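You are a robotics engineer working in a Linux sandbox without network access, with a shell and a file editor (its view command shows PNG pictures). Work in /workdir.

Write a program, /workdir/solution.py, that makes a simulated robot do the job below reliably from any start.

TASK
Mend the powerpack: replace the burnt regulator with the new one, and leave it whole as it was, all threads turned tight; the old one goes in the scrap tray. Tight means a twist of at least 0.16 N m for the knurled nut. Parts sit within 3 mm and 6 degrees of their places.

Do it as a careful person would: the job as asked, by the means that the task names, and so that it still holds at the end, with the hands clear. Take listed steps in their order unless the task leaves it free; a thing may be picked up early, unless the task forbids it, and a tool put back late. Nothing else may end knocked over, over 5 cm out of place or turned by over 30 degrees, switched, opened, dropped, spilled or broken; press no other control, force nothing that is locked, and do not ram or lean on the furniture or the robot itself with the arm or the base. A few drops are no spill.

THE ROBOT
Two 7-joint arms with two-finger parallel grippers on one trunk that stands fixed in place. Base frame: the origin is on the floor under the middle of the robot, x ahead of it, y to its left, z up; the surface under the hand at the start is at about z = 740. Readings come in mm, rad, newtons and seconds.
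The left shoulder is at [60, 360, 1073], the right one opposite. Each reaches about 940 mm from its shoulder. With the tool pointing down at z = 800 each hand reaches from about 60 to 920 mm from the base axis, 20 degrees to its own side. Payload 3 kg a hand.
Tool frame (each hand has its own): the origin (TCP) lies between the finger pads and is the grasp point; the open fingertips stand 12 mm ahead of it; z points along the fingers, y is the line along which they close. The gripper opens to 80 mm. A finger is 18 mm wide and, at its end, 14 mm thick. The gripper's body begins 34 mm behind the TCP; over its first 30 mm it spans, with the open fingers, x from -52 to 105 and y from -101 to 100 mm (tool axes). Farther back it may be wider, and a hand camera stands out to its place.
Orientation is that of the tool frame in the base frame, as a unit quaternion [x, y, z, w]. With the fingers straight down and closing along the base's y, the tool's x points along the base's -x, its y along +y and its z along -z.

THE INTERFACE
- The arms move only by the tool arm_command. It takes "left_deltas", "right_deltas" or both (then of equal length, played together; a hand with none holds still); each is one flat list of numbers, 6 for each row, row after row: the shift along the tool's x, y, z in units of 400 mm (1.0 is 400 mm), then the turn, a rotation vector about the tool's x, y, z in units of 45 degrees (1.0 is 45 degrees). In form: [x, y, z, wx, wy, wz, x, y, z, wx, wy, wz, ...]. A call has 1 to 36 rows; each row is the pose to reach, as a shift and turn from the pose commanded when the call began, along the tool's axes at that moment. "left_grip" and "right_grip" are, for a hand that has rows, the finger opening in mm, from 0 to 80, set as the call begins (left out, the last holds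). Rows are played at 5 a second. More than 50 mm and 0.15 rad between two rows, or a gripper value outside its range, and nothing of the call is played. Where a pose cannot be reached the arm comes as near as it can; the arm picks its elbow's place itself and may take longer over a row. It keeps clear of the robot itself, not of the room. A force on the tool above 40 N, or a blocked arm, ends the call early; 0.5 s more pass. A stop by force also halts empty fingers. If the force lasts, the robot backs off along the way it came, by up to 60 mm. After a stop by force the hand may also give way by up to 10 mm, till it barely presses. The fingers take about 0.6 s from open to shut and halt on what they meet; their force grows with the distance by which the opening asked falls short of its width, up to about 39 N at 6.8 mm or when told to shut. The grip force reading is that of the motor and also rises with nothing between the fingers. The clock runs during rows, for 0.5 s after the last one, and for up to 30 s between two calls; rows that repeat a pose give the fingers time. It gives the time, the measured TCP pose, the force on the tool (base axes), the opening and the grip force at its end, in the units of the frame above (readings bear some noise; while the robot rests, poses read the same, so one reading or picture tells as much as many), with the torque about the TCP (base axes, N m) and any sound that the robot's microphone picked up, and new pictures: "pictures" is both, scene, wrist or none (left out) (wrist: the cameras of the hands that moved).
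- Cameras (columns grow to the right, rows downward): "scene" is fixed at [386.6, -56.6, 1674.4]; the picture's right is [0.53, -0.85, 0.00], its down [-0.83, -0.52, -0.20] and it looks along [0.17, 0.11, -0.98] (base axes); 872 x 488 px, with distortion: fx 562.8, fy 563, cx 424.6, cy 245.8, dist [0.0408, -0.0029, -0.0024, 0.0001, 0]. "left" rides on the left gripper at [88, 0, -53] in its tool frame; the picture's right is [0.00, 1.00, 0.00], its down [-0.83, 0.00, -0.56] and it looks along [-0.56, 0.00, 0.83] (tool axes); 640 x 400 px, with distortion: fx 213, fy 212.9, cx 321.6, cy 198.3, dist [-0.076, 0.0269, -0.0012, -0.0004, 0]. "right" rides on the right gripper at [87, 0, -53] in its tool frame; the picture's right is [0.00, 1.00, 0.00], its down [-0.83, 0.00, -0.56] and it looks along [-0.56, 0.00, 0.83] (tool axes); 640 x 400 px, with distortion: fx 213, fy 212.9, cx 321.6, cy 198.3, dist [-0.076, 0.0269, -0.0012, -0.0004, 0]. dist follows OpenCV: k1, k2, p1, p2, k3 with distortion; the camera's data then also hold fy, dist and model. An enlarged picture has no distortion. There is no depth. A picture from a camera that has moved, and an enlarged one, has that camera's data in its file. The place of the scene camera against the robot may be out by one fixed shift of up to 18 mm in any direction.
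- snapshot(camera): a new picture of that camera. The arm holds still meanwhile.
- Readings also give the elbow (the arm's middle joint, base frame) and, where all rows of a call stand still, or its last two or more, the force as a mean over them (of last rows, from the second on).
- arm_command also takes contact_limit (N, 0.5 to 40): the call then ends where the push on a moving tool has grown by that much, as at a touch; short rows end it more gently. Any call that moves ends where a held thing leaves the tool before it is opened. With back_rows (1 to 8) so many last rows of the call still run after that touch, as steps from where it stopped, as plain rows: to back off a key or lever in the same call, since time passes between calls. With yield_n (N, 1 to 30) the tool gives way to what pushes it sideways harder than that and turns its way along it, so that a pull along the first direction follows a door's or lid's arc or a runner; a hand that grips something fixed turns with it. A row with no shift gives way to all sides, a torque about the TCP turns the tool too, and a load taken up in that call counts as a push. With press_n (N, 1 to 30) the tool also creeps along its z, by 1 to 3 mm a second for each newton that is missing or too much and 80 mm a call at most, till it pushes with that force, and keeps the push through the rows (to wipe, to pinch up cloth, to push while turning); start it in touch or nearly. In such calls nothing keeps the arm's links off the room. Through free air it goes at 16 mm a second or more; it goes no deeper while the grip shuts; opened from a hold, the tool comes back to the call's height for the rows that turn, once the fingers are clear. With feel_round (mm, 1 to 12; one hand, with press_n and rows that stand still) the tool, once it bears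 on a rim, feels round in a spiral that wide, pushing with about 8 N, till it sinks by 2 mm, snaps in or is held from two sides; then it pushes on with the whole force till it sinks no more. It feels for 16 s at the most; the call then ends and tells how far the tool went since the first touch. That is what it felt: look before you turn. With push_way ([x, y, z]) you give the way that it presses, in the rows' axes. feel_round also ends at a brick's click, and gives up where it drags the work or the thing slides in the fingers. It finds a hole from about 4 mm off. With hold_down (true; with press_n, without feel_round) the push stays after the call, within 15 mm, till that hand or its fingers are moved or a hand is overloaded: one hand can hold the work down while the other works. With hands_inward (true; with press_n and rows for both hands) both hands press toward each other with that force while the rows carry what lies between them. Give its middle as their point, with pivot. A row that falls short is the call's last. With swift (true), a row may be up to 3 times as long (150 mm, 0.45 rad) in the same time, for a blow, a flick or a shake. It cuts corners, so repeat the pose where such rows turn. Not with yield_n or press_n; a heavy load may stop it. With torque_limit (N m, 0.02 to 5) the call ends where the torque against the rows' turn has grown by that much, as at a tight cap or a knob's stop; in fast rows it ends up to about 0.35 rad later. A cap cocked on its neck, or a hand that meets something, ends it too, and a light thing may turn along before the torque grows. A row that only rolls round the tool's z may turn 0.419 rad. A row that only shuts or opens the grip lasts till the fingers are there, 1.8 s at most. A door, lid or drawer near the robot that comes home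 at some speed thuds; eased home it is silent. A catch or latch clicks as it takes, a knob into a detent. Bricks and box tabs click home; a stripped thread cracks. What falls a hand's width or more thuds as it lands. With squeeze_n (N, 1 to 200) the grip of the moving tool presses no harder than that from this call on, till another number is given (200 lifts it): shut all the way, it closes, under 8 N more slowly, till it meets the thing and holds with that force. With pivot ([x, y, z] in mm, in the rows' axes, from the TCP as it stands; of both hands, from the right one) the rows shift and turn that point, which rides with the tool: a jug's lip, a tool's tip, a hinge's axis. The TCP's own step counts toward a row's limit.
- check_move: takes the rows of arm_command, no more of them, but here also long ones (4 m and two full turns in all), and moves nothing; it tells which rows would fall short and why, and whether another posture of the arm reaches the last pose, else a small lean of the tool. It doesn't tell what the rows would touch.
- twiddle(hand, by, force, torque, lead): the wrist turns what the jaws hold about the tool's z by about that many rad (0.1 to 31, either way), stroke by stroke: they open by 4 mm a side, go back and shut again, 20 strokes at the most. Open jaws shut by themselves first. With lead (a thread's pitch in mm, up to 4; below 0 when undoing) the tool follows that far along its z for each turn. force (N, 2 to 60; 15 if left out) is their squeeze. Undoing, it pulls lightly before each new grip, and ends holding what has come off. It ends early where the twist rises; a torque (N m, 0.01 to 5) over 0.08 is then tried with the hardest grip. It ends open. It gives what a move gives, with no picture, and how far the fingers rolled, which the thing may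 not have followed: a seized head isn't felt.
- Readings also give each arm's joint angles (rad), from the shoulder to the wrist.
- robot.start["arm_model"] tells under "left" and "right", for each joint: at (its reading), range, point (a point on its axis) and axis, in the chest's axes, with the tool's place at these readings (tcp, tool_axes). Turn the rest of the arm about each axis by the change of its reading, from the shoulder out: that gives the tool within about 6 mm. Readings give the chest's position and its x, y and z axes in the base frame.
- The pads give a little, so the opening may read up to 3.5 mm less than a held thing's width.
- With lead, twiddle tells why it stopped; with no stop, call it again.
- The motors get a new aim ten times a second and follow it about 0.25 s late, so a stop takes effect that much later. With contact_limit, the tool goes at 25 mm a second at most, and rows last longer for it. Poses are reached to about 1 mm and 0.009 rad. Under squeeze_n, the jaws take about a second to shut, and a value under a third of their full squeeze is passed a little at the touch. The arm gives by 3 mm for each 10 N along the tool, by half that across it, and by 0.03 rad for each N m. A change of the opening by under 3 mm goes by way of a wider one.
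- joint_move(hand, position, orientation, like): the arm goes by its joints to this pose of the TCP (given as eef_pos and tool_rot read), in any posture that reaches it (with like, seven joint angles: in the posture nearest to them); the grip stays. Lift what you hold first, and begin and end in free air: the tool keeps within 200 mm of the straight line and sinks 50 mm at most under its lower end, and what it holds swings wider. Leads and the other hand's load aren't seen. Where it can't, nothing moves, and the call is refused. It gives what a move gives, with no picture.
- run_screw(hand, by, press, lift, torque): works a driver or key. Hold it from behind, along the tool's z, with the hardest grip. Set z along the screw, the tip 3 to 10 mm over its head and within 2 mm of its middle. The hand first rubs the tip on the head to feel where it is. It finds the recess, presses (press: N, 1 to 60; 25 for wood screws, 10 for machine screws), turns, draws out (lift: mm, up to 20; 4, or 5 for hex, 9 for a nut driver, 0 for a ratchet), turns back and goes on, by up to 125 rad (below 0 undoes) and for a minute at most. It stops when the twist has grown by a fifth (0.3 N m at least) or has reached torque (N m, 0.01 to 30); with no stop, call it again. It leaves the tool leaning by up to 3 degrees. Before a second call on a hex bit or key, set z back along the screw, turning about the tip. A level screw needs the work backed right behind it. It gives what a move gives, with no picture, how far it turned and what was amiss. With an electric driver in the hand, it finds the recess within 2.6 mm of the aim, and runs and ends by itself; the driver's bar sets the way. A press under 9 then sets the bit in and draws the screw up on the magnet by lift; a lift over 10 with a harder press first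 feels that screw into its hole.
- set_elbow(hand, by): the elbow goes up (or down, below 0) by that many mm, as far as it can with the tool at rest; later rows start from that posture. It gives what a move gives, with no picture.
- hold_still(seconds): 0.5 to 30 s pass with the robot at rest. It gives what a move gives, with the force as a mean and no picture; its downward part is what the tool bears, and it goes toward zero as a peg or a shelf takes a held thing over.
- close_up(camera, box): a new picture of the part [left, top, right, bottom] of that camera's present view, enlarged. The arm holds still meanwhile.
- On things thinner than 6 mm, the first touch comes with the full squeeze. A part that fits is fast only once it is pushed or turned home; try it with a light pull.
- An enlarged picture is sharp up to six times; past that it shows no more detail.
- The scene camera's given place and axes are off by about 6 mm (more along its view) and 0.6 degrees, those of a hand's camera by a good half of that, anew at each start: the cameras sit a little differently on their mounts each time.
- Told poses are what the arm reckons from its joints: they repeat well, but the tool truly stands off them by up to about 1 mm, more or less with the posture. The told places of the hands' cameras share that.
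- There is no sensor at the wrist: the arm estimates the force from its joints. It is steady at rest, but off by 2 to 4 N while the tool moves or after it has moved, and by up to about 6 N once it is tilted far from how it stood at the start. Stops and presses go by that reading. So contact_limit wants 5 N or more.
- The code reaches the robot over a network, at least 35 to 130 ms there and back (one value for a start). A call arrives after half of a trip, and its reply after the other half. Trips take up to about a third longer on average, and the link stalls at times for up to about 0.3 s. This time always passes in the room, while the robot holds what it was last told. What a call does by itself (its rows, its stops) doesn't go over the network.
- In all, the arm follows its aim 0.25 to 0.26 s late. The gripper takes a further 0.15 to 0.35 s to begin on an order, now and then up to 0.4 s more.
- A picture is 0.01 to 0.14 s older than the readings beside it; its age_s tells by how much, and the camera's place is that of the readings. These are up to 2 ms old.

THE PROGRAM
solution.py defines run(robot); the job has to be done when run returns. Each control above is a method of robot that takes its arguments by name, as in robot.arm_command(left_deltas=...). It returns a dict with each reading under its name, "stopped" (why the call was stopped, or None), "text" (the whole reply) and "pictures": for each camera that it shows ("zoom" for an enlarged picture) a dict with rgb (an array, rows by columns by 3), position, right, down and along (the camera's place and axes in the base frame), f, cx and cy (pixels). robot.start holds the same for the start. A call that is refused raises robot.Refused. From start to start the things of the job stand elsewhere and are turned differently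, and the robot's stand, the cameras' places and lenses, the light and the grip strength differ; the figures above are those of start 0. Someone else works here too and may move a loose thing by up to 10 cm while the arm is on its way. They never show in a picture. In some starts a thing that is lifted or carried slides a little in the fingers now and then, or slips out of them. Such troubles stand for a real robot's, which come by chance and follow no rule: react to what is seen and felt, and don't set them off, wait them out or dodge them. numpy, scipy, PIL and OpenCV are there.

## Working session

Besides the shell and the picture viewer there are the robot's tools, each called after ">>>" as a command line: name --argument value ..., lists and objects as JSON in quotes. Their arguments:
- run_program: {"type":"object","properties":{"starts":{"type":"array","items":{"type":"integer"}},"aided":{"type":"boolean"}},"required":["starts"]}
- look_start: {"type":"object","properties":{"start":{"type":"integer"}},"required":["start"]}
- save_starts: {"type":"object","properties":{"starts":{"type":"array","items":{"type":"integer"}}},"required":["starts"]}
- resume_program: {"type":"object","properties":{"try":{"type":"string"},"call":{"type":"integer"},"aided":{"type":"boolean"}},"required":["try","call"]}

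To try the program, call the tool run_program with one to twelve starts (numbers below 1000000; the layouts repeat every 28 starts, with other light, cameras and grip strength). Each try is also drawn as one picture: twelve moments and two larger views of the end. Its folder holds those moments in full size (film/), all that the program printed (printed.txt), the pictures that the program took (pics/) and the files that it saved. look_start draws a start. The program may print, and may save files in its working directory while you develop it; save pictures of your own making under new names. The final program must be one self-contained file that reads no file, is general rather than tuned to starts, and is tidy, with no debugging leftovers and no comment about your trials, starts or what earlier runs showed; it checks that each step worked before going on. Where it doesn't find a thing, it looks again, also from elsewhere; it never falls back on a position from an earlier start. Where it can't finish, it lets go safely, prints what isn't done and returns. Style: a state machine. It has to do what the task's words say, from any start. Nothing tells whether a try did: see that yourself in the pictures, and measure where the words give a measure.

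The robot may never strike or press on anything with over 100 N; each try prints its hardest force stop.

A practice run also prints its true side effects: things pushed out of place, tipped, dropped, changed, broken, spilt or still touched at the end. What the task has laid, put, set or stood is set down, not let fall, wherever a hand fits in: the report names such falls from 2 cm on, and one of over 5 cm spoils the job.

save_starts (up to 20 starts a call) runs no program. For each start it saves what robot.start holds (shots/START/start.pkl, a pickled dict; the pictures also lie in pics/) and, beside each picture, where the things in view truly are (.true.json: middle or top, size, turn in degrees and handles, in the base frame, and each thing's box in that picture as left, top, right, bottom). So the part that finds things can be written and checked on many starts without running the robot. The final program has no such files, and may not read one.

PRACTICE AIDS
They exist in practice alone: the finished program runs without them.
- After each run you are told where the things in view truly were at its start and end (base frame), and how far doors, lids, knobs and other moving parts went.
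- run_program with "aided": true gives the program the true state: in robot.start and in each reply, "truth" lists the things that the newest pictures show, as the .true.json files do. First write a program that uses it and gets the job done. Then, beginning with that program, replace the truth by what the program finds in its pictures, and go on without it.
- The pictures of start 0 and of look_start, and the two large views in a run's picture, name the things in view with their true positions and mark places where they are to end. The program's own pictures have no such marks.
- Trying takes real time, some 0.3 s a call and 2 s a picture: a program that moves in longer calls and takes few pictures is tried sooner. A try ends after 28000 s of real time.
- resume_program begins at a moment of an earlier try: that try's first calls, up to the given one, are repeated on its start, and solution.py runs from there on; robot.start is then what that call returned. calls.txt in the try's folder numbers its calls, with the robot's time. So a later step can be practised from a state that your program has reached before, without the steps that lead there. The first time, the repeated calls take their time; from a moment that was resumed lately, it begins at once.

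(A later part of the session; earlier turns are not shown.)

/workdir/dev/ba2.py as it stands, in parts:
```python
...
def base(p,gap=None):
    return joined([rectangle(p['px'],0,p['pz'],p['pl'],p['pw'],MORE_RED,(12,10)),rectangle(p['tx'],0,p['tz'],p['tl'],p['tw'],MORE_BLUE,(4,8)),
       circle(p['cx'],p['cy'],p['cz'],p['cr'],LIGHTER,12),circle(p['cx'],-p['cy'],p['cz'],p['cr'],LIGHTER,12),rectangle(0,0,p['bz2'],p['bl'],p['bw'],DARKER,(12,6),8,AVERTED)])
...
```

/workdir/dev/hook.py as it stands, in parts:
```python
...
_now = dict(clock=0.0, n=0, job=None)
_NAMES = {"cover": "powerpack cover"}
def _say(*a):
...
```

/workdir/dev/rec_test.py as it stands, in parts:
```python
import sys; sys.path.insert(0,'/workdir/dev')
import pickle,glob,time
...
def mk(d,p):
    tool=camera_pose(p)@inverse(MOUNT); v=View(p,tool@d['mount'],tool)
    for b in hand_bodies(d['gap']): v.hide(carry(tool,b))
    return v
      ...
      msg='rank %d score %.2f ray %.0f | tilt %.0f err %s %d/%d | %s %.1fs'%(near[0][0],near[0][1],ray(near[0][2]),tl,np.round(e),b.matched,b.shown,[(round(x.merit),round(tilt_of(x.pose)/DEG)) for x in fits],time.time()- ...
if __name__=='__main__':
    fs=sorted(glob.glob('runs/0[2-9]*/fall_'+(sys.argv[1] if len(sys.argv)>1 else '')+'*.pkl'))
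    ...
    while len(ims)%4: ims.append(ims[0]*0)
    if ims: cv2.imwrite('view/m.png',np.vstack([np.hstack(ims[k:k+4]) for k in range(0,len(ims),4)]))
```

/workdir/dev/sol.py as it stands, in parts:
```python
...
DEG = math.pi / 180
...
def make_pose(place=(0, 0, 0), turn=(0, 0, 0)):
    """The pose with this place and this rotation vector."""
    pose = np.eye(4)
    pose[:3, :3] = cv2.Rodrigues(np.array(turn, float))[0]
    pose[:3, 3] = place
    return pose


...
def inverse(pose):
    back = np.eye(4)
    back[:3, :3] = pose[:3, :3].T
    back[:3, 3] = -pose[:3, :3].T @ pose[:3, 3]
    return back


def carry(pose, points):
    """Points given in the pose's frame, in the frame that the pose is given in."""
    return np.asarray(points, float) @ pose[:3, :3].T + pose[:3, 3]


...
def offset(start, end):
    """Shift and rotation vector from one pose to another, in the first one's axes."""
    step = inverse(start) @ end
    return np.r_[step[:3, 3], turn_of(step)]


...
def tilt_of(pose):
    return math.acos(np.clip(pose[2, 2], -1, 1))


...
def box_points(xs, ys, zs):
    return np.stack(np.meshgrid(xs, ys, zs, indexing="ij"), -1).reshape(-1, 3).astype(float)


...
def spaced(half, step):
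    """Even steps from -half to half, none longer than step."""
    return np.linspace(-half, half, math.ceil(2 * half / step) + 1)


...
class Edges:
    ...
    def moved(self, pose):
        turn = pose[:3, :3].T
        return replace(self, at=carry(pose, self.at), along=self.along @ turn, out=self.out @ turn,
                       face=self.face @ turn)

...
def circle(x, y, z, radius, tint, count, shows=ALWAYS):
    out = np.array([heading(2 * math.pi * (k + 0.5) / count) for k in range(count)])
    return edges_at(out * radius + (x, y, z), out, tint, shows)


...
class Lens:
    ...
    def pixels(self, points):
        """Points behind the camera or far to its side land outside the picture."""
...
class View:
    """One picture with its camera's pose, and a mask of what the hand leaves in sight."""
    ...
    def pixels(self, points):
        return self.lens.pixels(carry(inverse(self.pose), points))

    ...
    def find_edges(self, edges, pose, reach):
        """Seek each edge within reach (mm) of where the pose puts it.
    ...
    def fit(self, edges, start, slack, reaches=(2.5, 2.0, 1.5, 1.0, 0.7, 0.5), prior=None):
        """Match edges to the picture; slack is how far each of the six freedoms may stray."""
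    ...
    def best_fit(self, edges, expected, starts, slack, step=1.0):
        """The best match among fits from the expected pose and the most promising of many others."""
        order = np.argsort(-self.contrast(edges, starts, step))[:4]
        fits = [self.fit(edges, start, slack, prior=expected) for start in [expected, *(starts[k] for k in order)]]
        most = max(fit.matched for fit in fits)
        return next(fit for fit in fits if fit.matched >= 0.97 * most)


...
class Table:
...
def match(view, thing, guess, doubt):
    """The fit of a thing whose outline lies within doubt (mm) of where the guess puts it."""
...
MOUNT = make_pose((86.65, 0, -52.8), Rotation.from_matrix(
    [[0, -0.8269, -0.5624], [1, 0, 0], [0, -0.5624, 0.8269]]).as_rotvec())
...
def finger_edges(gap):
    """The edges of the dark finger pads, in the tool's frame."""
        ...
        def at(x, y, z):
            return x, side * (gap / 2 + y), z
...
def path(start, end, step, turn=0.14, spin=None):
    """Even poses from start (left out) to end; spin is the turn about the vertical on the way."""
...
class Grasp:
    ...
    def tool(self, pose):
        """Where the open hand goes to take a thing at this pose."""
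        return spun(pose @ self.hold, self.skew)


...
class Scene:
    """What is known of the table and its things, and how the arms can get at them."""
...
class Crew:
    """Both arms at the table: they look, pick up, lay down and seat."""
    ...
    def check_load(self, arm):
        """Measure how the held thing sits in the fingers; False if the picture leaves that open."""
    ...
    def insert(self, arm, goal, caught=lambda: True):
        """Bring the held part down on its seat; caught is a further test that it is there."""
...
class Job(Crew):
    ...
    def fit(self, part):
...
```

```bash
cd /workdir; sed -n '/===== LIFT_SINK/,/===== SCRAP/p' runs/034_start226/log.txt | sed 's/J\[.*E\[[^]]*\]//' | cut -c1-200 | head -90
```

```text
 188.8 #127 ===== LIFT_SINK turns 6.00 real 452
 188.8 #127 plan heat sink left turn 0 lean 0 skew 0 cost 5  [463 -98 740]
 192.0 #128   l 12 {'left_grip': 47.0} [683.0 -47.7 867.6] yaw -140 F [1.5 -1.3 2.7] Tz 0.06 gap 47.1 0.0    
 192.0 #129 glance powerpack base share 0.47/122 NONE m8 step [-3.4 -2.3 -0.9] -0.1 ERR [-1.6 -0.4 -0.9] yaw -0.1 tilt 0.3/0  
 192.0 #130 spot powerpack base NOTHING
 195.2 #131   l 9 {} [681.0 27.8 980.8] yaw 152 F [-0.2 -0.3 2.1] Tz 0.01 gap 47.1 0.0    
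 195.2 #132 spot powerpack base NOTHING
 197.5 #133   l 6 {} [557.2 -94.2 979.4] yaw 138 F [0.7 0.0 1.6] Tz 0.11 gap 47.1 0.1    
 197.5 #134 spot powerpack base NOTHING
 200.8 #135   l 11 {} [752.0 164.7 979.6] yaw 164 F [0.1 0.3 2.0] Tz 0.08 gap 47.1 0.1    
 200.8 #136 spot powerpack base NOTHING
 205.4 #137   l 17 {} [305.9 271.0 1149.2] yaw -150 F [-0.5 1.6 1.8] Tz 0.08 gap 47.1 0.0    
 209.4 #138   r 17 {} [668.5 20.6 979.9] yaw -148 F [-3.3 0.0 -2.5] Tz 0.20 gap 80.0 0.0    
 209.4 #139 spot powerpack base NOTHING
 211.8 #140   r 6 {} [557.5 -95.0 980.1] yaw -152 F [-3.0 -0.1 -1.1] Tz 0.14 gap 80.0 0.1    
 211.8 #141 spot powerpack base NOTHING
 214.2 #142   r 6 {} [654.4 47.0 980.4] yaw -146 F [-1.1 -0.8 -1.4] Tz 0.26 gap 80.0 0.1    
 214.2 #143 spot powerpack base NOTHING
 214.2 #143 !!!!! SETBACK the powerpack base is nowhere to be seen
 214.2 #143 ===== LIFT_SINK turns 6.00 real 500
 214.2 #143 plan heat sink right turn 0 lean 0 skew 0 cost 1  [712 -31 740]
 216.4 #144   r 5 {'right_grip': 47.0} [682.4 -45.8 867.6] yaw -140 F [-2.8 -0.4 1.1] Tz 0.21 gap 47.1 0.0    
 216.4 #145 glance powerpack base share 0.87/122  m54 step [-1.0 -2.5 0.2] -0.1 ERR [0.8 -0.5 0.2] yaw -0.1 tilt 0.2/0  
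 216.4 #146 glance heat sink share 0.92/106  m55 step [-0.4 0.6 0.3] 0.1 ERR [0.4 -0.2 0.3] yaw -0.0 tilt 0.2/0  REL [-0.27 -0.69 0.26 0.05 0.00 0.05]
 218.1 #147   r 4 {} [681.5 -48.1 819.4] yaw -140 F [-2.5 -1.9 -0.5] Tz 0.28 gap 47.1 0.0    
 218.1 #148 glance heat sink share 0.87/106  m49 step [-0.0 -0.1 -0.2] -0.0 ERR [0.3 -0.3 0.1] yaw -0.0 tilt 0.4/0  REL [-0.16 -0.60 0.03 0.05 0.17 0.04]
 220.1 #149   r 6 {'contact_limit': 8} [681.6 -48.2 797.3] yaw -140 F [-0.9 -1.3 0.8] Tz 0.18 gap 47.1 0.1    
 222.3 #150   r 1 {'squeeze_n': 25, 'right_grip': 0.0} [681.2 -48.4 797.1] yaw -140 F [-0.3 -2.8 0.7] Tz 0.19 gap 37.5 21.4    
 223.5 #151   r 3 {'contact_limit': 12} [681.7 -48.8 809.3] yaw -140 F [-3.4 -0.4 -0.3] Tz 0.11 gap 37.5 20.9    
 224.7 #152   r 3 {} [681.8 -48.9 855.2] yaw -140 F [-1.2 0.3 -0.1] Tz 0.11 gap 37.5 22.1    
 224.7 #153 load heat sink share 0.91/88 step [-0.3 0.1 0.3] [0.2 -0.1 -0.2] ERR [0.2 0.4 -0.1] yaw -0.1 tilt 0.6/0
 226.3 #154   r 4 {} [711.4 -31.1 854.9] yaw -170 F [0.4 -0.2 -0.8] Tz 0.18 gap 37.5 21.6    
 226.3 #155 load heat sink share 0.95/88 step [-0.1 0.0 0.1] [-0.0 -0.0 -0.0] ERR [-0.2 -0.0 -0.5] yaw -0.1 tilt 0.1/1
 228.8 #156   r 19 {'contact_limit': 8} [712.8 -31.3 831.3] yaw -170 F [-1.9 -0.6 -1.6] Tz 0.18 gap 37.5 20.9   STOP stopped in row 9 (right hand): the force on the tool changed by as much as was aske
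 228.8 #156 !!!!! SETBACK the right arm stopped lowering the heat sink: stopped in row 9 (right hand): the force on the tool changed by as much as was asked; the commanded pose now lies on the row's l
 229.8 #157   r 2 {} [712.2 -31.8 855.5] yaw -170 F [-3.0 -0.8 -1.4] Tz 0.10 gap 37.5 21.5    
 232.2 #158   r 8 {} [485.0 -97.6 854.6] yaw -140 F [-0.8 0.0 -1.2] Tz 0.07 gap 37.5 20.9    
 232.2 #159 load heat sink share 0.75/88 step [-0.1 0.1 -0.2] [0.3 0.8 0.1] ERR [0.5 -0.2 0.4] yaw 0.2 tilt 1.1/1
 236.8 #160   r 19 {'contact_limit': 8} [485.3 -97.3 765.2] yaw -140 F [-1.1 -0.8 -2.6] Tz 0.22 gap 37.5 21.3    
 236.8 #161 load heat sink share 1.00/89 step [-0.2 0.0 0.1] [0.1 0.1 0.0] ERR [0.6 0.1 -0.1] yaw 0.2 tilt 0.2/0
 239.3 #162   r 8 {'contact_limit': 6} [485.5 -97.7 760.0] yaw -140 F [-2.7 0.2 -0.1] Tz 0.23 gap 37.5 20.6   STOP stopped in row 8 (right hand): the force on the tool changed by as much as was asked;
 239.3 #162 lower heat sink height -0.3 off [-0.8 -0.4 -0.3 -0.1 0.4 0.1]
 240.5 #163   r 1 {'right_grip': 46.0} [485.5 -97.7 760.0] yaw -140 F [-1.2 -0.1 -0.5] Tz 0.17 gap 45.6 0.1    
 242.0 #164   r 3 {'contact_limit': 10} [485.5 -98.0 781.8] yaw -140 F [-0.3 -0.1 -1.1] Tz 0.26 gap 45.6 0.0    
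 243.2 #165   r 3 {} [485.7 -98.2 847.9] yaw -140 F [-1.1 -0.2 -2.2] Tz 0.14 gap 45.6 0.0    
 243.2 #166 glance heat sink share 0.99/106  m61 step [0.7 0.2 -0.0] 0.0 ERR [0.2 -0.9 -0.0] yaw 0.1 tilt 0.2/0  
 243.2 #168 glance new regulator share 1.00/67  m40 step [0.7 1.5 0.6] -0.2 ERR [1.1 -0.0 0.6] yaw 0.1 tilt 0.3/0  
 243.2 #168 spot new regulator 1.00/40[543 -29 741] ERR [1.1 -0.0 0.6] yaw 0.1 tilt 0.3/0
 243.2 #170 glance heat sink share 0.99/106  m61 step [1.6 2.4 -0.0] 2.9 ERR [0.3 -0.8 -0.0] yaw 0.2 tilt 0.2/0  
 243.2 #170 spot heat sink 0.99/61[486 -98 740] ERR [0.3 -0.8 -0.0] yaw 0.2 tilt 0.2/0
 243.2 #172 glance cover share 1.00/129  m77 step [0.0 -3.0 0.8] 1.8 ERR [0.9 -0.5 0.8] yaw 0.0 tilt 0.4/0  
 243.2 #172 spot cover 1.00/77[633 -201 741] ERR [0.9 -0.5 0.8] yaw 0.0 tilt 0.4/0
 243.2 #174 glance knurled nut share 0.00/0 NONE m-inf step [0.0 0.0 0.0] 0.0 ERR [10.5 5.7 0.0] yaw 0.0 tilt 0.0/0  
 243.2 #175 glance knurled nut share 0.41/44 NONE m-8 step [-3.3 -4.0 0.0] 0.0 ERR [-409.9 -310.5 0.0] yaw 0.0 tilt 0.0/0  
 243.2 #176 glance knurled nut share 0.28/18 NONE m-3 step [-1.1 -5.6 -0.0] 0.0 ERR [2.3 -180.2 -0.0] yaw 0.0 tilt 0.0/0  
 243.2 #176 spot knurled nut NOTHING
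 247.8 #177   r 9 {} [668.6 19.2 980.4] yaw -148 F [-0.7 -1.5 -0.6] Tz 0.14 gap 45.6 0.0    
 247.8 #179 glance knurled nut share 0.78/46  m18 step [1.0 -0.5 0.0] -0.0 ERR [3.1 1.0 0.0] yaw 0.0 tilt 0.0/0  
 247.8 #179 spot knurled nut 0.78/18[784 195 740] ERR [3.1 1.0 0.0] yaw 0.0 tilt 0.0/0
 247.8 #181 glance scrap tray share 0.70/44  m13 step [-0.5 2.0 -0.1] 0.0 ERR [3.9 1.0 -0.1] yaw -0.2 tilt 0.1/0  
 247.8 #181 spot scrap tray 0.70/13[863 125 740] ERR [3.9 1.0 -0.1] yaw -0.2 tilt 0.1/0
 247.8 #181 ===== LIFT_SINK turns 6.00 real 597
 251.6 #182   r 9 {'right_grip': 47.0} [488.1 -95.3 848.2] yaw -140 F [-3.2 -1.7 0.2] Tz 0.18 gap 46.5 0.1    
 251.6 #183 glance heat sink share 0.99/106  m61 step [-0.0 0.1 -0.0] 0.0 ERR [0.3 -0.7 -0.0] yaw 0.2 tilt 0.3/0  
 253.3 #184   r 5 {} [488.9 -95.4 782.3] yaw -140 F [-3.1 -2.2 -0.6] Tz 0.24 gap 46.5 0.1    
 253.3 #185 glance heat sink share 0.99/106  m61 step [-0.3 -0.0 -0.1] -0.0 ERR [0.1 -0.7 -0.1] yaw 0.1 tilt 0.4/0  
 255.3 #186   r 6 {'contact_limit': 8} [488.6 -95.2 761.1] yaw -140 F [-2.1 -1.2 -0.2] Tz 0.05 gap 46.5 0.1    
 257.3 #187   r 1 {'squeeze_n': 25, 'right_grip': 0.0} [488.3 -96.0 760.5] yaw -140 F [-2.5 -0.2 -0.7] Tz 0.16 gap 37.5 21.4    
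 258.5 #188    TRUTH moved heat sink [486.0, -98.0, 751.0] -140.0 -> [485.0, -98.0, 811.0] -140.0 0
 258.5 #188   r 3 {} [487.5 -96.1 820.3] yaw -140 F [-1.1 -1.1 -2.3] Tz 0.15 gap 37.5 21.6    
 259.8 #190    TRUTH moved heat sink [486.0, -98.0, 811.0] -140.0 -> [486.0, -97.0, 759.0] -140.0 0
 259.8 #190   r 3 {} [488.9 -95.6 768.7] yaw -140 F [-1.3 -2.3 -1.3] Tz 0.13 gap 37.5 21.2    
 261.0 #191    TRUTH moved heat sink [486.0, -97.0, 759.0] -140.0 -> [486.0, -97.0, 751.0] -140.0 0
 261.0 #191   r 3 {'contact_limit': 6} [488.7 -95.4 760.5] yaw -140 F [-0.6 0.6 -1.0] Tz 0.20 gap 37.5 21.4    
 262.0 #192   r 1 {'right_grip': 46.0} [488.7 -95.3 759.3] yaw -140 F [0.3 0.6 -0.4] Tz 0.25 gap 45.6 0.2    
 263.4 #193   r 3 {'contact_limit': 10} [488.1 -95.2 781.5] yaw -140 F [-1.2 -0.8 -0.9] Tz 0.04 gap 45.6 0.0    
 264.6 #194   r 3 {} [488.1 -95.3 847.5] yaw -140 F [-1.9 -2.3 -0.5] Tz 0.20 gap 45.6 0.2    
 267.9 #195   r 13 {'right_grip': 61.0} [485.9 -97.4 848.9] yaw -50 F [-4.2 -0.3 -0.2] Tz 0.15 gap 60.5 0.1    
 267.9 #196 glance heat sink share 0.84/106  m45 step [0.4 -0.1 0.0] -0.4 ERR [0.5 -0.8 -0.1] yaw -0.2 tilt 0.4/0  
 267.9 #196 !!!!! SETBACK the heat sink lies otherwise than was planned for
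 272.0 #197   r 12 {'right_grip': 47.0} [484.2 -99.2 847.3] yaw -140 F [-0.9 0.7 -1.4] Tz 0.09 gap 49.6 0.2    
 272.0 #198 glance heat sink share 1.00/106  m62 step [0.7 0.4 -0.0] 0.4 ERR [1.2 -0.3 -0.1] yaw 0.2 tilt 0.4/0  
 273.7 #199   r 5 {} [485.4 -99.1 784.9] yaw -140 F [-2.0 -0.8 -1.1] Tz 0.25 gap 47.4 0.0    
 273.7 #200 glance heat sink share 0.97/106  m58 step [-0.6 -0.1 0.2] -0.0 ERR [0.6 -0.4 0.1] yaw 0.1 tilt 0.5/0  
 275.7 #201   r 6 {'contact_limit': 8} [484.2 -99.0 763.2] yaw -140 F [-1.3 0.4 -0.4] Tz 0.11 gap 47.4 0.0    
 278.0 #202   r 1 {'squeeze_n': 25, 'right_grip': 0.0} [484.2 -99.0 763.1] yaw -140 F [-1.6 -0.1 -0.9] Tz 0.19 gap 37.5 21.6    
 279.2 #203    TRUTH moved heat sink [486.0, -97.0, 751.0] -140.0 -> [486.0, -97.0, 811.0] -140.0 0
 279.2 #203   r 3 {} [484.5 -99.1 822.9] yaw -140 F [0.0 0.2 -0.5] Tz 0.22 gap 37.5 21.8    
 280.4 #205    TRUTH moved heat sink [487.0, -97.0, 811.0] -140.0 -> [487.0, -97.0, 759.0] -140.0 0
 280.4 #205   r 3 {} [484.9 -99.0 771.2] yaw -140 F [-2.7 0.6 -2.2] Tz 0.15 gap 37.5 21.2    
```

```bash
cd /workdir; cat > dev/hold_test.py <<'E'
import sys; sys.path.insert(0,'/workdir/dev')
from rec_test import *
import sol
class A:
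    pass
def ld(f):
    d=pickle.load(open(f,'rb')); sc=Scene([]); th={t.name:t for t in sc.things}[d['thing']]
    if d['gap']<10 or (len(sys.argv)>1 and sys.argv[1] not in th.name): return None
    view=mk(d,d['pic']); img=d['pic']['rgb'][...,::-1].copy(); held=d['held']
    arm=A(); arm.load=th; arm.holds=lambda:True; arm.pose=view.tool; arm.held=held; arm.zoom=lambda p:None; arm.view=lambda p,load_hidden:view
    crew=A(); crew.scene=sc; keep={}
    bf=view.best_fit
    def w(*a,**k): keep['f']=bf(*a,**k); return keep['f']
    view.best_fit=w; t0=time.time(); Crew.check_load(crew,arm); fit=keep['f']; dt=time.time()-t0
    pose=view.tool@arm.held
    sh,n,_,fo,good=view.find_edges(th.edges,pose,0.5); good=good>.025
    for a,g,o in zip(view.pixels(carry(pose,th.edges.at[sh])),good,fo):
        cv2.circle(img,tuple(a.round().astype(int)),2,(0,255,0) if g else (0,0,255),-1)
    cv2.putText(img,f[5:-4],(4,24),0,0.8,(0,255,255),2)
    e=offset(d['true'],arm.held); t=d['truth'][{'cover':'powerpack cover'}.get(th.name,th.name)]
    e2=carry(pose,th.middle)-t['centre']; o=offset(inverse(held),inverse(d['true']))
    return '%s %s gap %.0f %d/%d %.2f off %s err %s %s  truth %s %.1f/%d %.1fs'%(f[14:-4],th.name[:4],d['gap'],fit.matched,fit.shown,fit.share,np.round(o[[0,2,4]]*[1,1,57]),np.round(e[:3],1),np.round(e[3:]*57,1),np.round(e2,1),tilt_of(pose)/DEG,t['tilt'],dt),np.linalg.norm(e[:2])+abs(e[2])/2+np.linalg.norm(e[3:])*20,img,th.name+str(round(d['gap']/5)),fit.share
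if __name__=='__main__':
    R=[r for r in Pool(2).map(ld,sorted(glob.glob('runs/03[4-9]*/hold_*.pkl'))) if r]
    R.sort(key=lambda r:-r[1])
    for r in R[:16]: print(r[0])
    for k in sorted({r[3] for r in R}): print(k,sum(r[3]==k for r in R),'err',np.round(np.percentile([r[1] for r in R if r[3]==k],[50,75,90,100]),1),'share',np.round(np.percentile([r[4] for r in R if r[3]==k],[0,10,50]),2))
    ims=[cv2.resize(r[2],(800,500)) for r in R[:4]]
    while len(ims)%2: ims.append(ims[0]*0)
    cv2.imwrite('view/m.png',np.vstack([np.hstack(ims[k:k+2]) for k in range(0,len(ims),2)]))
E
python3 dev/hold_test.py
```

```text
227/hold_202 heat gap 52 75/98 0.77 off [-3. -1.  4.] err [ 0.1  8.2 -5.4] [3.8 0.  0.2]  truth [ 1.2 -7.8 -5.7] 3.4/0 0.1s
225/hold_222 heat gap 37 56/92 0.61 off [-2. -4.  8.] err [7.5 0.1 0.5] [ 0.1 -0.  -0.1]  truth [-5.8 -3.7 -0.3] 0.1/0 0.1s
227/hold_173 heat gap 52 76/99 0.77 off [-3. -3.  5.] err [-0.4 -3.6 -3. ] [-1.6 -0.1 -0.1]  truth [-0.4  3.5 -2.2] 1.9/0 0.2s
225/hold_343 heat gap 52 40/98 0.41 off [ 2. -6. -6.] err [-0.4  0.1  5.7] [ 5.6 -0.2  0.2]  truth [-1.4  0.   3.8] 5.7/0 0.1s
226/hold_314 heat gap 38 35/89 0.39 off [ 4. -2. -8.] err [ 1.3 -0.5  2. ] [-0.1  7.6 -0.1]  truth [-2.1 -2.7  2.1] 8.2/0 0.1s
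226/hold_275 heat gap 52 54/96 0.56 off [-0.  0.  0.] err [ 0.1 -3.2  1.7] [-0.8 -0.1  0. ]  truth [-1.7  1.9  2.4] 0.8/0 0.1s
226/hold_204 heat gap 38 43/89 0.48 off [ 3. -3. -4.] err [ 1.4 -0.3  3.1] [ 0.1  3.7 -0.1]  truth [-2.3 -2.2  3.3] 4.2/0 0.1s
226/hold_445 new  gap 34 59/59 1.00 off [-2. -1. -3.] err [ 2.2 -0.1  3.6] [ 0.   0.  -0.1]  truth [ 1.5  2.  -2.9] 0.3/0 0.1s
226/hold_431 new  gap 52 62/62 1.00 off [ 0.  0. -0.] err [0.8 2.1 3.4] [-0.1  0.1 -0. ]  truth [-2.2  1.2 -3.2] 0.0/0 0.1s
226/hold_301 heat gap 52 81/98 0.83 off [-1. -1.  7.] err [-0.1 -2.5 -1.8] [-1.4 -0.2 -0.4]  truth [-1.7  1.  -1.8] 1.5/0 0.1s
226/hold_458 new  gap 52 62/62 1.00 off [-3. -6.  8.] err [-0.4 -1.6  3.6] [ 0.   0.1 -0.1]  truth [ 1.2 -1.6 -3.6] 0.3/0 0.1s
226/hold_417 new  gap 34 60/60 1.00 off [ 0. -2. -1.] err [ 1.7 -0.3  2.7] [ 0.3  0.2 -0. ]  truth [ 0.8  1.9 -4.1] 0.0/0 0.1s
226/hold_217 heat gap 52 72/100 0.72 off [-0. -8.  2.] err [ 0.2  1.5 -1.3] [ 1.2 -0.2  0. ]  truth [ 1.2 -2.1 -1.3] 1.4/0 0.1s
230/hold_197 heat gap 52 66/98 0.67 off [ 3. -6. -0.] err [-0.  -2.2  0.5] [-0.2 -0.2 -0.2]  truth [0.3 0.7 1.3] 0.5/0 0.2s
225/hold_263 heat gap 52 49/100 0.49 off [ 2. -1. -1.] err [-0.3 -1.6  0.6] [1.4 0.  0.2]  truth [-1.7  0.1 -0.9] 1.5/0 0.1s
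225/hold_235 heat gap 52 74/98 0.76 off [ 3. -6.  6.] err [ 1.1  1.3 -0.5] [ 0.7 -0.3  0.1]  truth [ 0.7 -2.  -1.1] 0.8/0 0.1s
cover8 16 err [0.5 0.7 1.1 1.2] share [0.86 0.86 0.94]
heat sink10 27 err [ 1.1  2.5  4.7 12.2] share [0.41 0.51 0.72]
heat sink7 12 err [0.8 0.9 1.  7.8] share [0.59 0.61 0.87]
heat sink8 13 err [0.7 0.9 3.6 5. ] share [0.39 0.5  0.89]
new regulator10 15 err [0.7 1.  2.8 4. ] share [1. 1. 1.]
new regulator7 15 err [0.8 1.  2.4 4. ] share [1. 1. 1.]
```

```bash
cd /workdir; sed -n 1,30p runs/034_start226/log.txt | sed 's/J\[.*E\[[^]]*\]//' | cut -c1-200; ls runs/034_start226/pics | head -20; ls runs/034_start226/pics | wc -l; grep -h calibrate runs/03[0-4]*/log.txt | awk '{print $4,$5,$7,$8,$9,$10}' | sort -k3 -n | head -14
```

```text
   0.0 #0 ===== SURVEY turns 0.00 real 0
   0.0 #1 calibrate left True share 1.00 [0.91 -0.22 -8.95]
   0.0 #2 calibrate right True share 0.98 [-1.19 1.69 1.27]
   0.0 #5 glance cover share 0.84/140  m62 step [2.9 -0.6 -0.4] 1.9 ERR [0.0 3.2 -0.4] yaw 0.2 tilt 0.3/0  
   0.0 #5 spot cover 0.84/62[715 -15 752] ERR [0.0 3.2 -0.4] yaw 0.2 tilt 0.3/0
   0.0 #6 glance new regulator share 1.00/67  m40 step [3.1 -1.9 -0.3] 0.1 ERR [1.4 3.0 -0.3] yaw 0.3 tilt 0.2/0  
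   0.0 #6 spot new regulator 1.00/40[543 -26 740] ERR [1.4 3.0 -0.3] yaw 0.3 tilt 0.2/0
   0.0 #7 glance scrap tray share 0.83/41  m18 step [-3.8 3.5 -0.6] 0.1 ERR [-1.6 0.3 -0.6] yaw -0.1 tilt 0.4/0  
   0.0 #7 spot scrap tray 0.83/18[857 124 739] ERR [-1.6 0.3 -0.6] yaw -0.1 tilt 0.4/0
   0.0 #7 ===== MAKE_ROOM turns 0.00 real 15
   0.0 #7 roomier None
   0.0 #7 ===== UNDO_NUT turns 0.00 real 15
   5.2 #8   r 8 {} [304.6 -271.3 1149.9] yaw 150 F [-0.5 -1.3 -0.9] Tz 0.09 gap 80.0 0.0    
   9.8 #9   l 20 {'left_grip': 32.0} [690.5 44.4 915.7] yaw 22 F [-0.1 0.7 0.4] Tz 0.12 gap 31.9 0.0    
  11.4 #10   l 5 {} [726.6 -5.5 890.2] yaw -18 F [0.8 -0.5 1.1] Tz 0.10 gap 31.9 0.1    
  11.4 #11 glance cover share 0.65/139  m35 step [1.0 -1.9 -0.5] -0.4 ERR [1.0 1.3 -0.9] yaw -0.2 tilt 0.5/0  
  11.4 #12 glance knurled nut share 0.89/46  m19 step [-0.5 -0.9 -0.0] 0.0 ERR [0.4 0.1 -0.3] yaw 0.0 tilt 0.0/0  REL [0.92 0.37 -0.04 0.03 0.02 -0.00]
  13.1 #13   l 4 {} [726.2 -8.9 840.2] yaw -18 F [-0.1 1.3 0.9] Tz 0.19 gap 31.9 0.1    
  13.1 #14 glance knurled nut share 0.70/47  m9 step [1.0 -0.8 -0.0] 0.0 ERR [1.4 -0.8 -0.4] yaw 0.0 tilt 0.0/0  REL [0.64 1.68 -0.07 0.01 0.02 0.00]
  15.0 #15   l 6 {'contact_limit': 8} [727.5 -10.2 818.9] yaw -18 F [1.1 -1.0 1.7] Tz 0.19 gap 31.9 0.1    
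  16.2 #16   l 1 {'squeeze_n': 200, 'left_grip': 0.0} [727.7 -9.7 819.0] yaw -18 F [1.7 0.5 1.7] Tz 0.06 gap 23.2 35.9    
  18.2 #17   l 7 {} [725.4 -9.7 819.8] yaw 137 F [-5.4 2.9 1.6] Tz 0.10 gap 23.2 36.1    
  20.2 #18   l 1 {'left_grip': 32.0} [724.7 -8.8 819.4] yaw 138 F [2.5 -0.7 1.1] Tz 0.08 gap 32.2 0.1    
  22.2 #19   l 7 {} [727.2 -10.1 819.5] yaw -19 F [1.1 -0.7 1.5] Tz 0.02 gap 32.2 0.1    
  23.0 #20   l 1 {} [727.4 -9.6 819.4] yaw -18 F [1.9 0.0 1.2] Tz 0.03 gap 32.2 0.0    
  25.2 #21   l 1 {'squeeze_n': 25, 'left_grip': 0.0} [727.5 -10.3 819.8] yaw -18 F [-0.4 -2.5 1.4] Tz 0.13 gap 23.2 21.7    
  27.2 #22   l 7 {} [725.9 -9.4 820.5] yaw 137 F [-8.2 1.9 5.0] Tz 0.09 gap 23.2 21.3    
  29.2 #23   l 1 {'left_grip': 32.0} [725.7 -9.2 820.4] yaw 137 F [1.2 -0.9 1.5] Tz 0.04 gap 32.5 0.0    
  31.2 #24   l 7 {} [728.1 -9.9 819.6] yaw -19 F [-0.5 0.0 1.1] Tz 0.06 gap 32.5 0.0    
  32.0 #25   l 1 {} [726.9 -9.5 820.4] yaw -18 F [-0.7 -0.8 1.9] Tz -0.01 gap 32.5 0.2    
000_left.json
000_left.png
000_right.json
000_right.png
000_scene.json
000_scene.png
001_zoom.json
001_zoom.png
002_zoom.json
002_zoom.png
003_left.json
003_left.png
004_right.json
004_right.png
005_zoom.json
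005_zoom.png
006_zoom.json
006_zoom.png
007_zoom.json
007_zoom.png
274
left True 0.80 [1.16 -0.19 -8.86]
left True 0.86 [0.93 3.01 -2.09]
left True 0.88 [-2.85 -2.36 -1.21]
left True 0.88 [1.06 3.02 2.89]
left True 0.92 [-3.12 -0.56 -3.08]
left True 0.92 [3.49 -3.85 -3.42]
left True 0.94 [-2.00 -0.87 2.12]
right True 0.96 [0.16 0.39 -0.40]
right True 0.96 [0.54 4.59 -2.11]
right True 0.98 [-0.14 -0.39 1.47]
right True 0.98 [-1.19 1.69 1.27]
right True 0.98 [-1.78 -0.68 -4.22]
right True 0.98 [0.70 0.41 -5.84]
left True 1.00 [-0.07 0.08 1.23]
```

```bash
cd /workdir; cat > /tmp/c.py <<'E'
import sys; sys.path.insert(0,'/workdir/dev')
from rec_test import *
import json
def load(p):
    d=json.load(open(p+'.json')); d['rgb']=cv2.imread(p+'.png')[...,::-1].copy(); return d
for f in sorted(glob.glob('runs/034_start226/hold_*.pkl')):
    d=pickle.load(open(f,'rb')); print(f[-12:],d['thing'],np.round(offset(MOUNT,d['mount'])[:3],1),end='; ')
ims=[]
for n in ('001_zoom','002_zoom'):
    p=load('runs/034_start226/pics/'+n); print({k:v for k,v in p.items() if k!='rgb'})
    edges=finger_edges(79.9).moved(inverse(MOUNT)); v=View(p,np.eye(4))
    starts=[make_pose(s) for s in box_points(spaced(8,1.6),spaced(8,1.6),spaced(16,2))]
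    fit=v.best_fit(edges,np.eye(4),starts,(2.5,2.5,4,.0035,.0035,.0035),step=1.5); print(fit.matched,fit.shown,offset(np.eye(4),inverse(fit.pose)))
    img=p['rgb'][...,::-1].copy()
    for a in v.pixels(carry(fit.pose,edges.at)): cv2.circle(img,tuple(a.round().astype(int)),1,(0,255,0),-1)
    ims.append(cv2.resize(img,(800,500)))
d=pickle.load(open('runs/034_start226/gl_129.pkl','rb')); sc=Scene([]); v=mk(d,d['pic']); fit=match(v,sc.base,d['pose'],8); img=d['pic']['rgb'][...,::-1].copy()
sh,n,_,fo,good=v.find_edges(sc.base.edges,fit.pose,1.0); good=good>.025
for a,g,o in zip(v.pixels(carry(fit.pose,sc.base.edges.at[sh])),good,fo): cv2.circle(img,tuple(a.round().astype(int)),2,(0,255,0) if g else (0,0,255),-1)
ims.append(cv2.resize(img,(800,500)))
import os
names=sorted(x for x in os.listdir('runs/034_start226/pics') if x.endswith('png') and 'zoom' not in x); print(names)
ims.append(cv2.resize(cv2.imread('runs/034_start226/pics/'+names[6]),(800,500)))
cv2.imwrite('view/m.png',np.vstack([np.hstack(ims[k:k+2]) for k in range(0,len(ims),2)]))
E
python3 /tmp/c.py; grep "glance\|load" runs/034_start226/log.txt | sed -n 1,24p | cut -c1-150
```

```text
hold_189.pkl heat sink [-1.2  1.7  1.3]; hold_204.pkl heat sink [-1.2  1.7  1.3]; hold_217.pkl heat sink [-1.2  1.7  1.3]; hold_232.pkl heat sink [ 0.9 -0.2 -9. ]; hold_247.pkl heat sink [-1.2  1.7  1.3]; hold_275.pkl heat sink [-1.2  1.7  1.3]; hold_288.pkl heat sink [-1.2  1.7  1.3]; hold_301.pkl heat sink [-1.2  1.7  1.3]; hold_314.pkl heat sink [-1.2  1.7  1.3]; hold_327.pkl heat sink [-1.2  1.7  1.3]; hold_341.pkl heat sink [-1.2  1.7  1.3]; hold_354.pkl heat sink [-1.2  1.7  1.3]; hold_367.pkl new regulator [-1.2  1.7  1.3]; hold_380.pkl new regulator [-1.2  1.7  1.3]; hold_404.pkl new regulator [ 0.9 -0.2 -9. ]; hold_417.pkl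 new regulator [ 0.9 -0.2 -9. ]; hold_431.pkl new regulator [ 0.9 -0.2 -9. ]; hold_445.pkl new regulator [ 0.9 -0.2 -9. ]; hold_458.pkl new regulator [ 0.9 -0.2 -9. ]; hold_472.pkl cover [-1.2  1.7  1.3]; hold_485.pkl cover [-1.2  1.7  1.3]; hold_499.pkl cover [-1.2  1.7  1.3]; hold_512.pkl cover [-1.2  1.7  1.3]; {'position': [469.9, 249.8, 1073.3], 'right': [-0.0001, 1.0, -0.0004], 'down': [0.8264, 0.0003, 0.5631], 'along': [0.5631, -0.0003, -0.8264], 'f': 376.3, 'cx': 322.5, 'cy': 33.3, 'age_s': 0.031}
50 50 [ 9.53808883e-01 -1.56852581e-01 -8.85718834e+00 -4.14828048e-04
 -1.80973118e-03 -5.41533553e-03]
{'position': [409.2, -177.7, 1108.6], 'right': [-0.0003, 1.0, -0.0006], 'down': [0.8261, 0.0007, 0.5635], 'along': [0.5635, -0.0003, -0.8261], 'f': 376.3, 'cx': 322.5, 'cy': 33.3, 'age_s': 0.044}
49 50 [-1.17664386e+00  1.72099657e+00  1.35574245e+00 -1.22146052e-05
 -3.44335208e-03 -6.23551414e-03]
['000_left.png', '000_right.png', '000_scene.png', '003_left.png', '004_right.png', '156_left.png', '159_left.png', '161_left.png', '163_left.png', '167_right.png', '169_right.png', '171_right.png', '197_right.png', '199_right.png', '201_right.png', '203_right.png', '208_right.png', '210_right.png', '296_left.png', '302_left.png', '435_left.png', '439_left.png']
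   0.0 #5 glance cover share 0.84/140  m62 step [2.9 -0.6 -0.4] 1.9 ERR [0.0 3.2 -0.4] yaw 0.2 tilt 0.3/0  
   0.0 #6 glance new regulator share 1.00/67  m40 step [3.1 -1.9 -0.3] 0.1 ERR [1.4 3.0 -0.3] yaw 0.3 tilt 0.2/0  
   0.0 #7 glance scrap tray share 0.83/41  m18 step [-3.8 3.5 -0.6] 0.1 ERR [-1.6 0.3 -0.6] yaw -0.1 tilt 0.4/0  
  11.4 #11 glance cover share 0.65/139  m35 step [1.0 -1.9 -0.5] -0.4 ERR [1.0 1.3 -0.9] yaw -0.2 tilt 0.5/0  
  11.4 #12 glance knurled nut share 0.89/46  m19 step [-0.5 -0.9 -0.0] 0.0 ERR [0.4 0.1 -0.3] yaw 0.0 tilt 0.0/0  REL [0.92 0.37 -0.04 0.03 0.02 -0.00
  13.1 #14 glance knurled nut share 0.70/47  m9 step [1.0 -0.8 -0.0] 0.0 ERR [1.4 -0.8 -0.4] yaw 0.0 tilt 0.0/0  REL [0.64 1.68 -0.07 0.01 0.02 0.00]
 150.1 #100 load knurled nut share 0.72/40 step [-0.0 0.1 -0.7] [0.0 -0.1 -0.0] ERR [-0.8 1.1 0.7] yaw 0.0 tilt 0.2/0
 152.9 #102 load knurled nut share 0.72/40 step [-0.0 0.0 0.0] [0.0 -0.1 -0.0] ERR [-0.8 0.3 1.1] yaw 0.0 tilt 0.3/0
 157.5 #104 load knurled nut share 0.75/40 step [-0.0 0.0 -0.0] [0.0 0.0 -0.0] ERR [-0.5 0.7 1.0] yaw 0.0 tilt 0.3/0
 164.2 #109 glance knurled nut share 0.83/46  m17 step [0.6 -0.7 -0.1] -0.0 ERR [0.5 0.1 -0.1] yaw 0.0 tilt 0.0/0  
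 167.2 #111 glance cover share 0.74/144  m49 step [1.1 -0.8 -1.2] 1.2 ERR [1.1 1.4 -2.1] yaw -0.1 tilt 0.4/0  
 168.8 #113 glance cover share 1.00/113  m68 step [0.7 0.5 -1.1] 0.1 ERR [1.8 2.0 -3.2] yaw 0.0 tilt 0.2/0  
 174.7 #118 load cover share 0.97/92 step [1.8 0.0 -1.7] [-0.2 -0.0 0.3] ERR [-0.0 -0.4 -0.0] yaw 0.3 tilt 0.1/0
 178.1 #120 load cover share 0.95/92 step [0.0 -0.2 -0.0] [-0.1 -0.0 -0.1] ERR [-0.7 -0.3 0.5] yaw -0.2 tilt 0.2/0
 182.7 #122 load cover share 0.98/92 step [-0.1 0.2 0.0] [0.1 0.0 0.1] ERR [-0.2 -0.3 0.4] yaw -0.1 tilt 0.1/0
 188.8 #127 glance cover share 0.73/144  m47 step [0.0 0.1 -1.1] 0.2 ERR [0.2 0.5 -1.1] yaw -0.0 tilt 0.5/0  
 192.0 #129 glance powerpack base share 0.47/122 NONE m8 step [-3.4 -2.3 -0.9] -0.1 ERR [-1.6 -0.4 -0.9] yaw -0.1 tilt 0.3/0  
 216.4 #145 glance powerpack base share 0.87/122  m54 step [-1.0 -2.5 0.2] -0.1 ERR [0.8 -0.5 0.2] yaw -0.1 tilt 0.2/0  
 216.4 #146 glance heat sink share 0.92/106  m55 step [-0.4 0.6 0.3] 0.1 ERR [0.4 -0.2 0.3] yaw -0.0 tilt 0.2/0  REL [-0.27 -0.69 0.26 0.05 0.00 0.05]
 218.1 #148 glance heat sink share 0.87/106  m49 step [-0.0 -0.1 -0.2] -0.0 ERR [0.3 -0.3 0.1] yaw -0.0 tilt 0.4/0  REL [-0.16 -0.60 0.03 0.05 0.17 0.
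 224.7 #153 load heat sink share 0.91/88 step [-0.3 0.1 0.3] [0.2 -0.1 -0.2] ERR [0.2 0.4 -0.1] yaw -0.1 tilt 0.6/0
 226.3 #155 load heat sink share 0.95/88 step [-0.1 0.0 0.1] [-0.0 -0.0 -0.0] ERR [-0.2 -0.0 -0.5] yaw -0.1 tilt 0.1/1
 232.2 #159 load heat sink share 0.75/88 step [-0.1 0.1 -0.2] [0.3 0.8 0.1] ERR [0.5 -0.2 0.4] yaw 0.2 tilt 1.1/1
 236.8 #161 load heat sink share 1.00/89 step [-0.2 0.0 0.1] [0.1 0.1 0.0] ERR [0.6 0.1 -0.1] yaw 0.2 tilt 0.2/0
```

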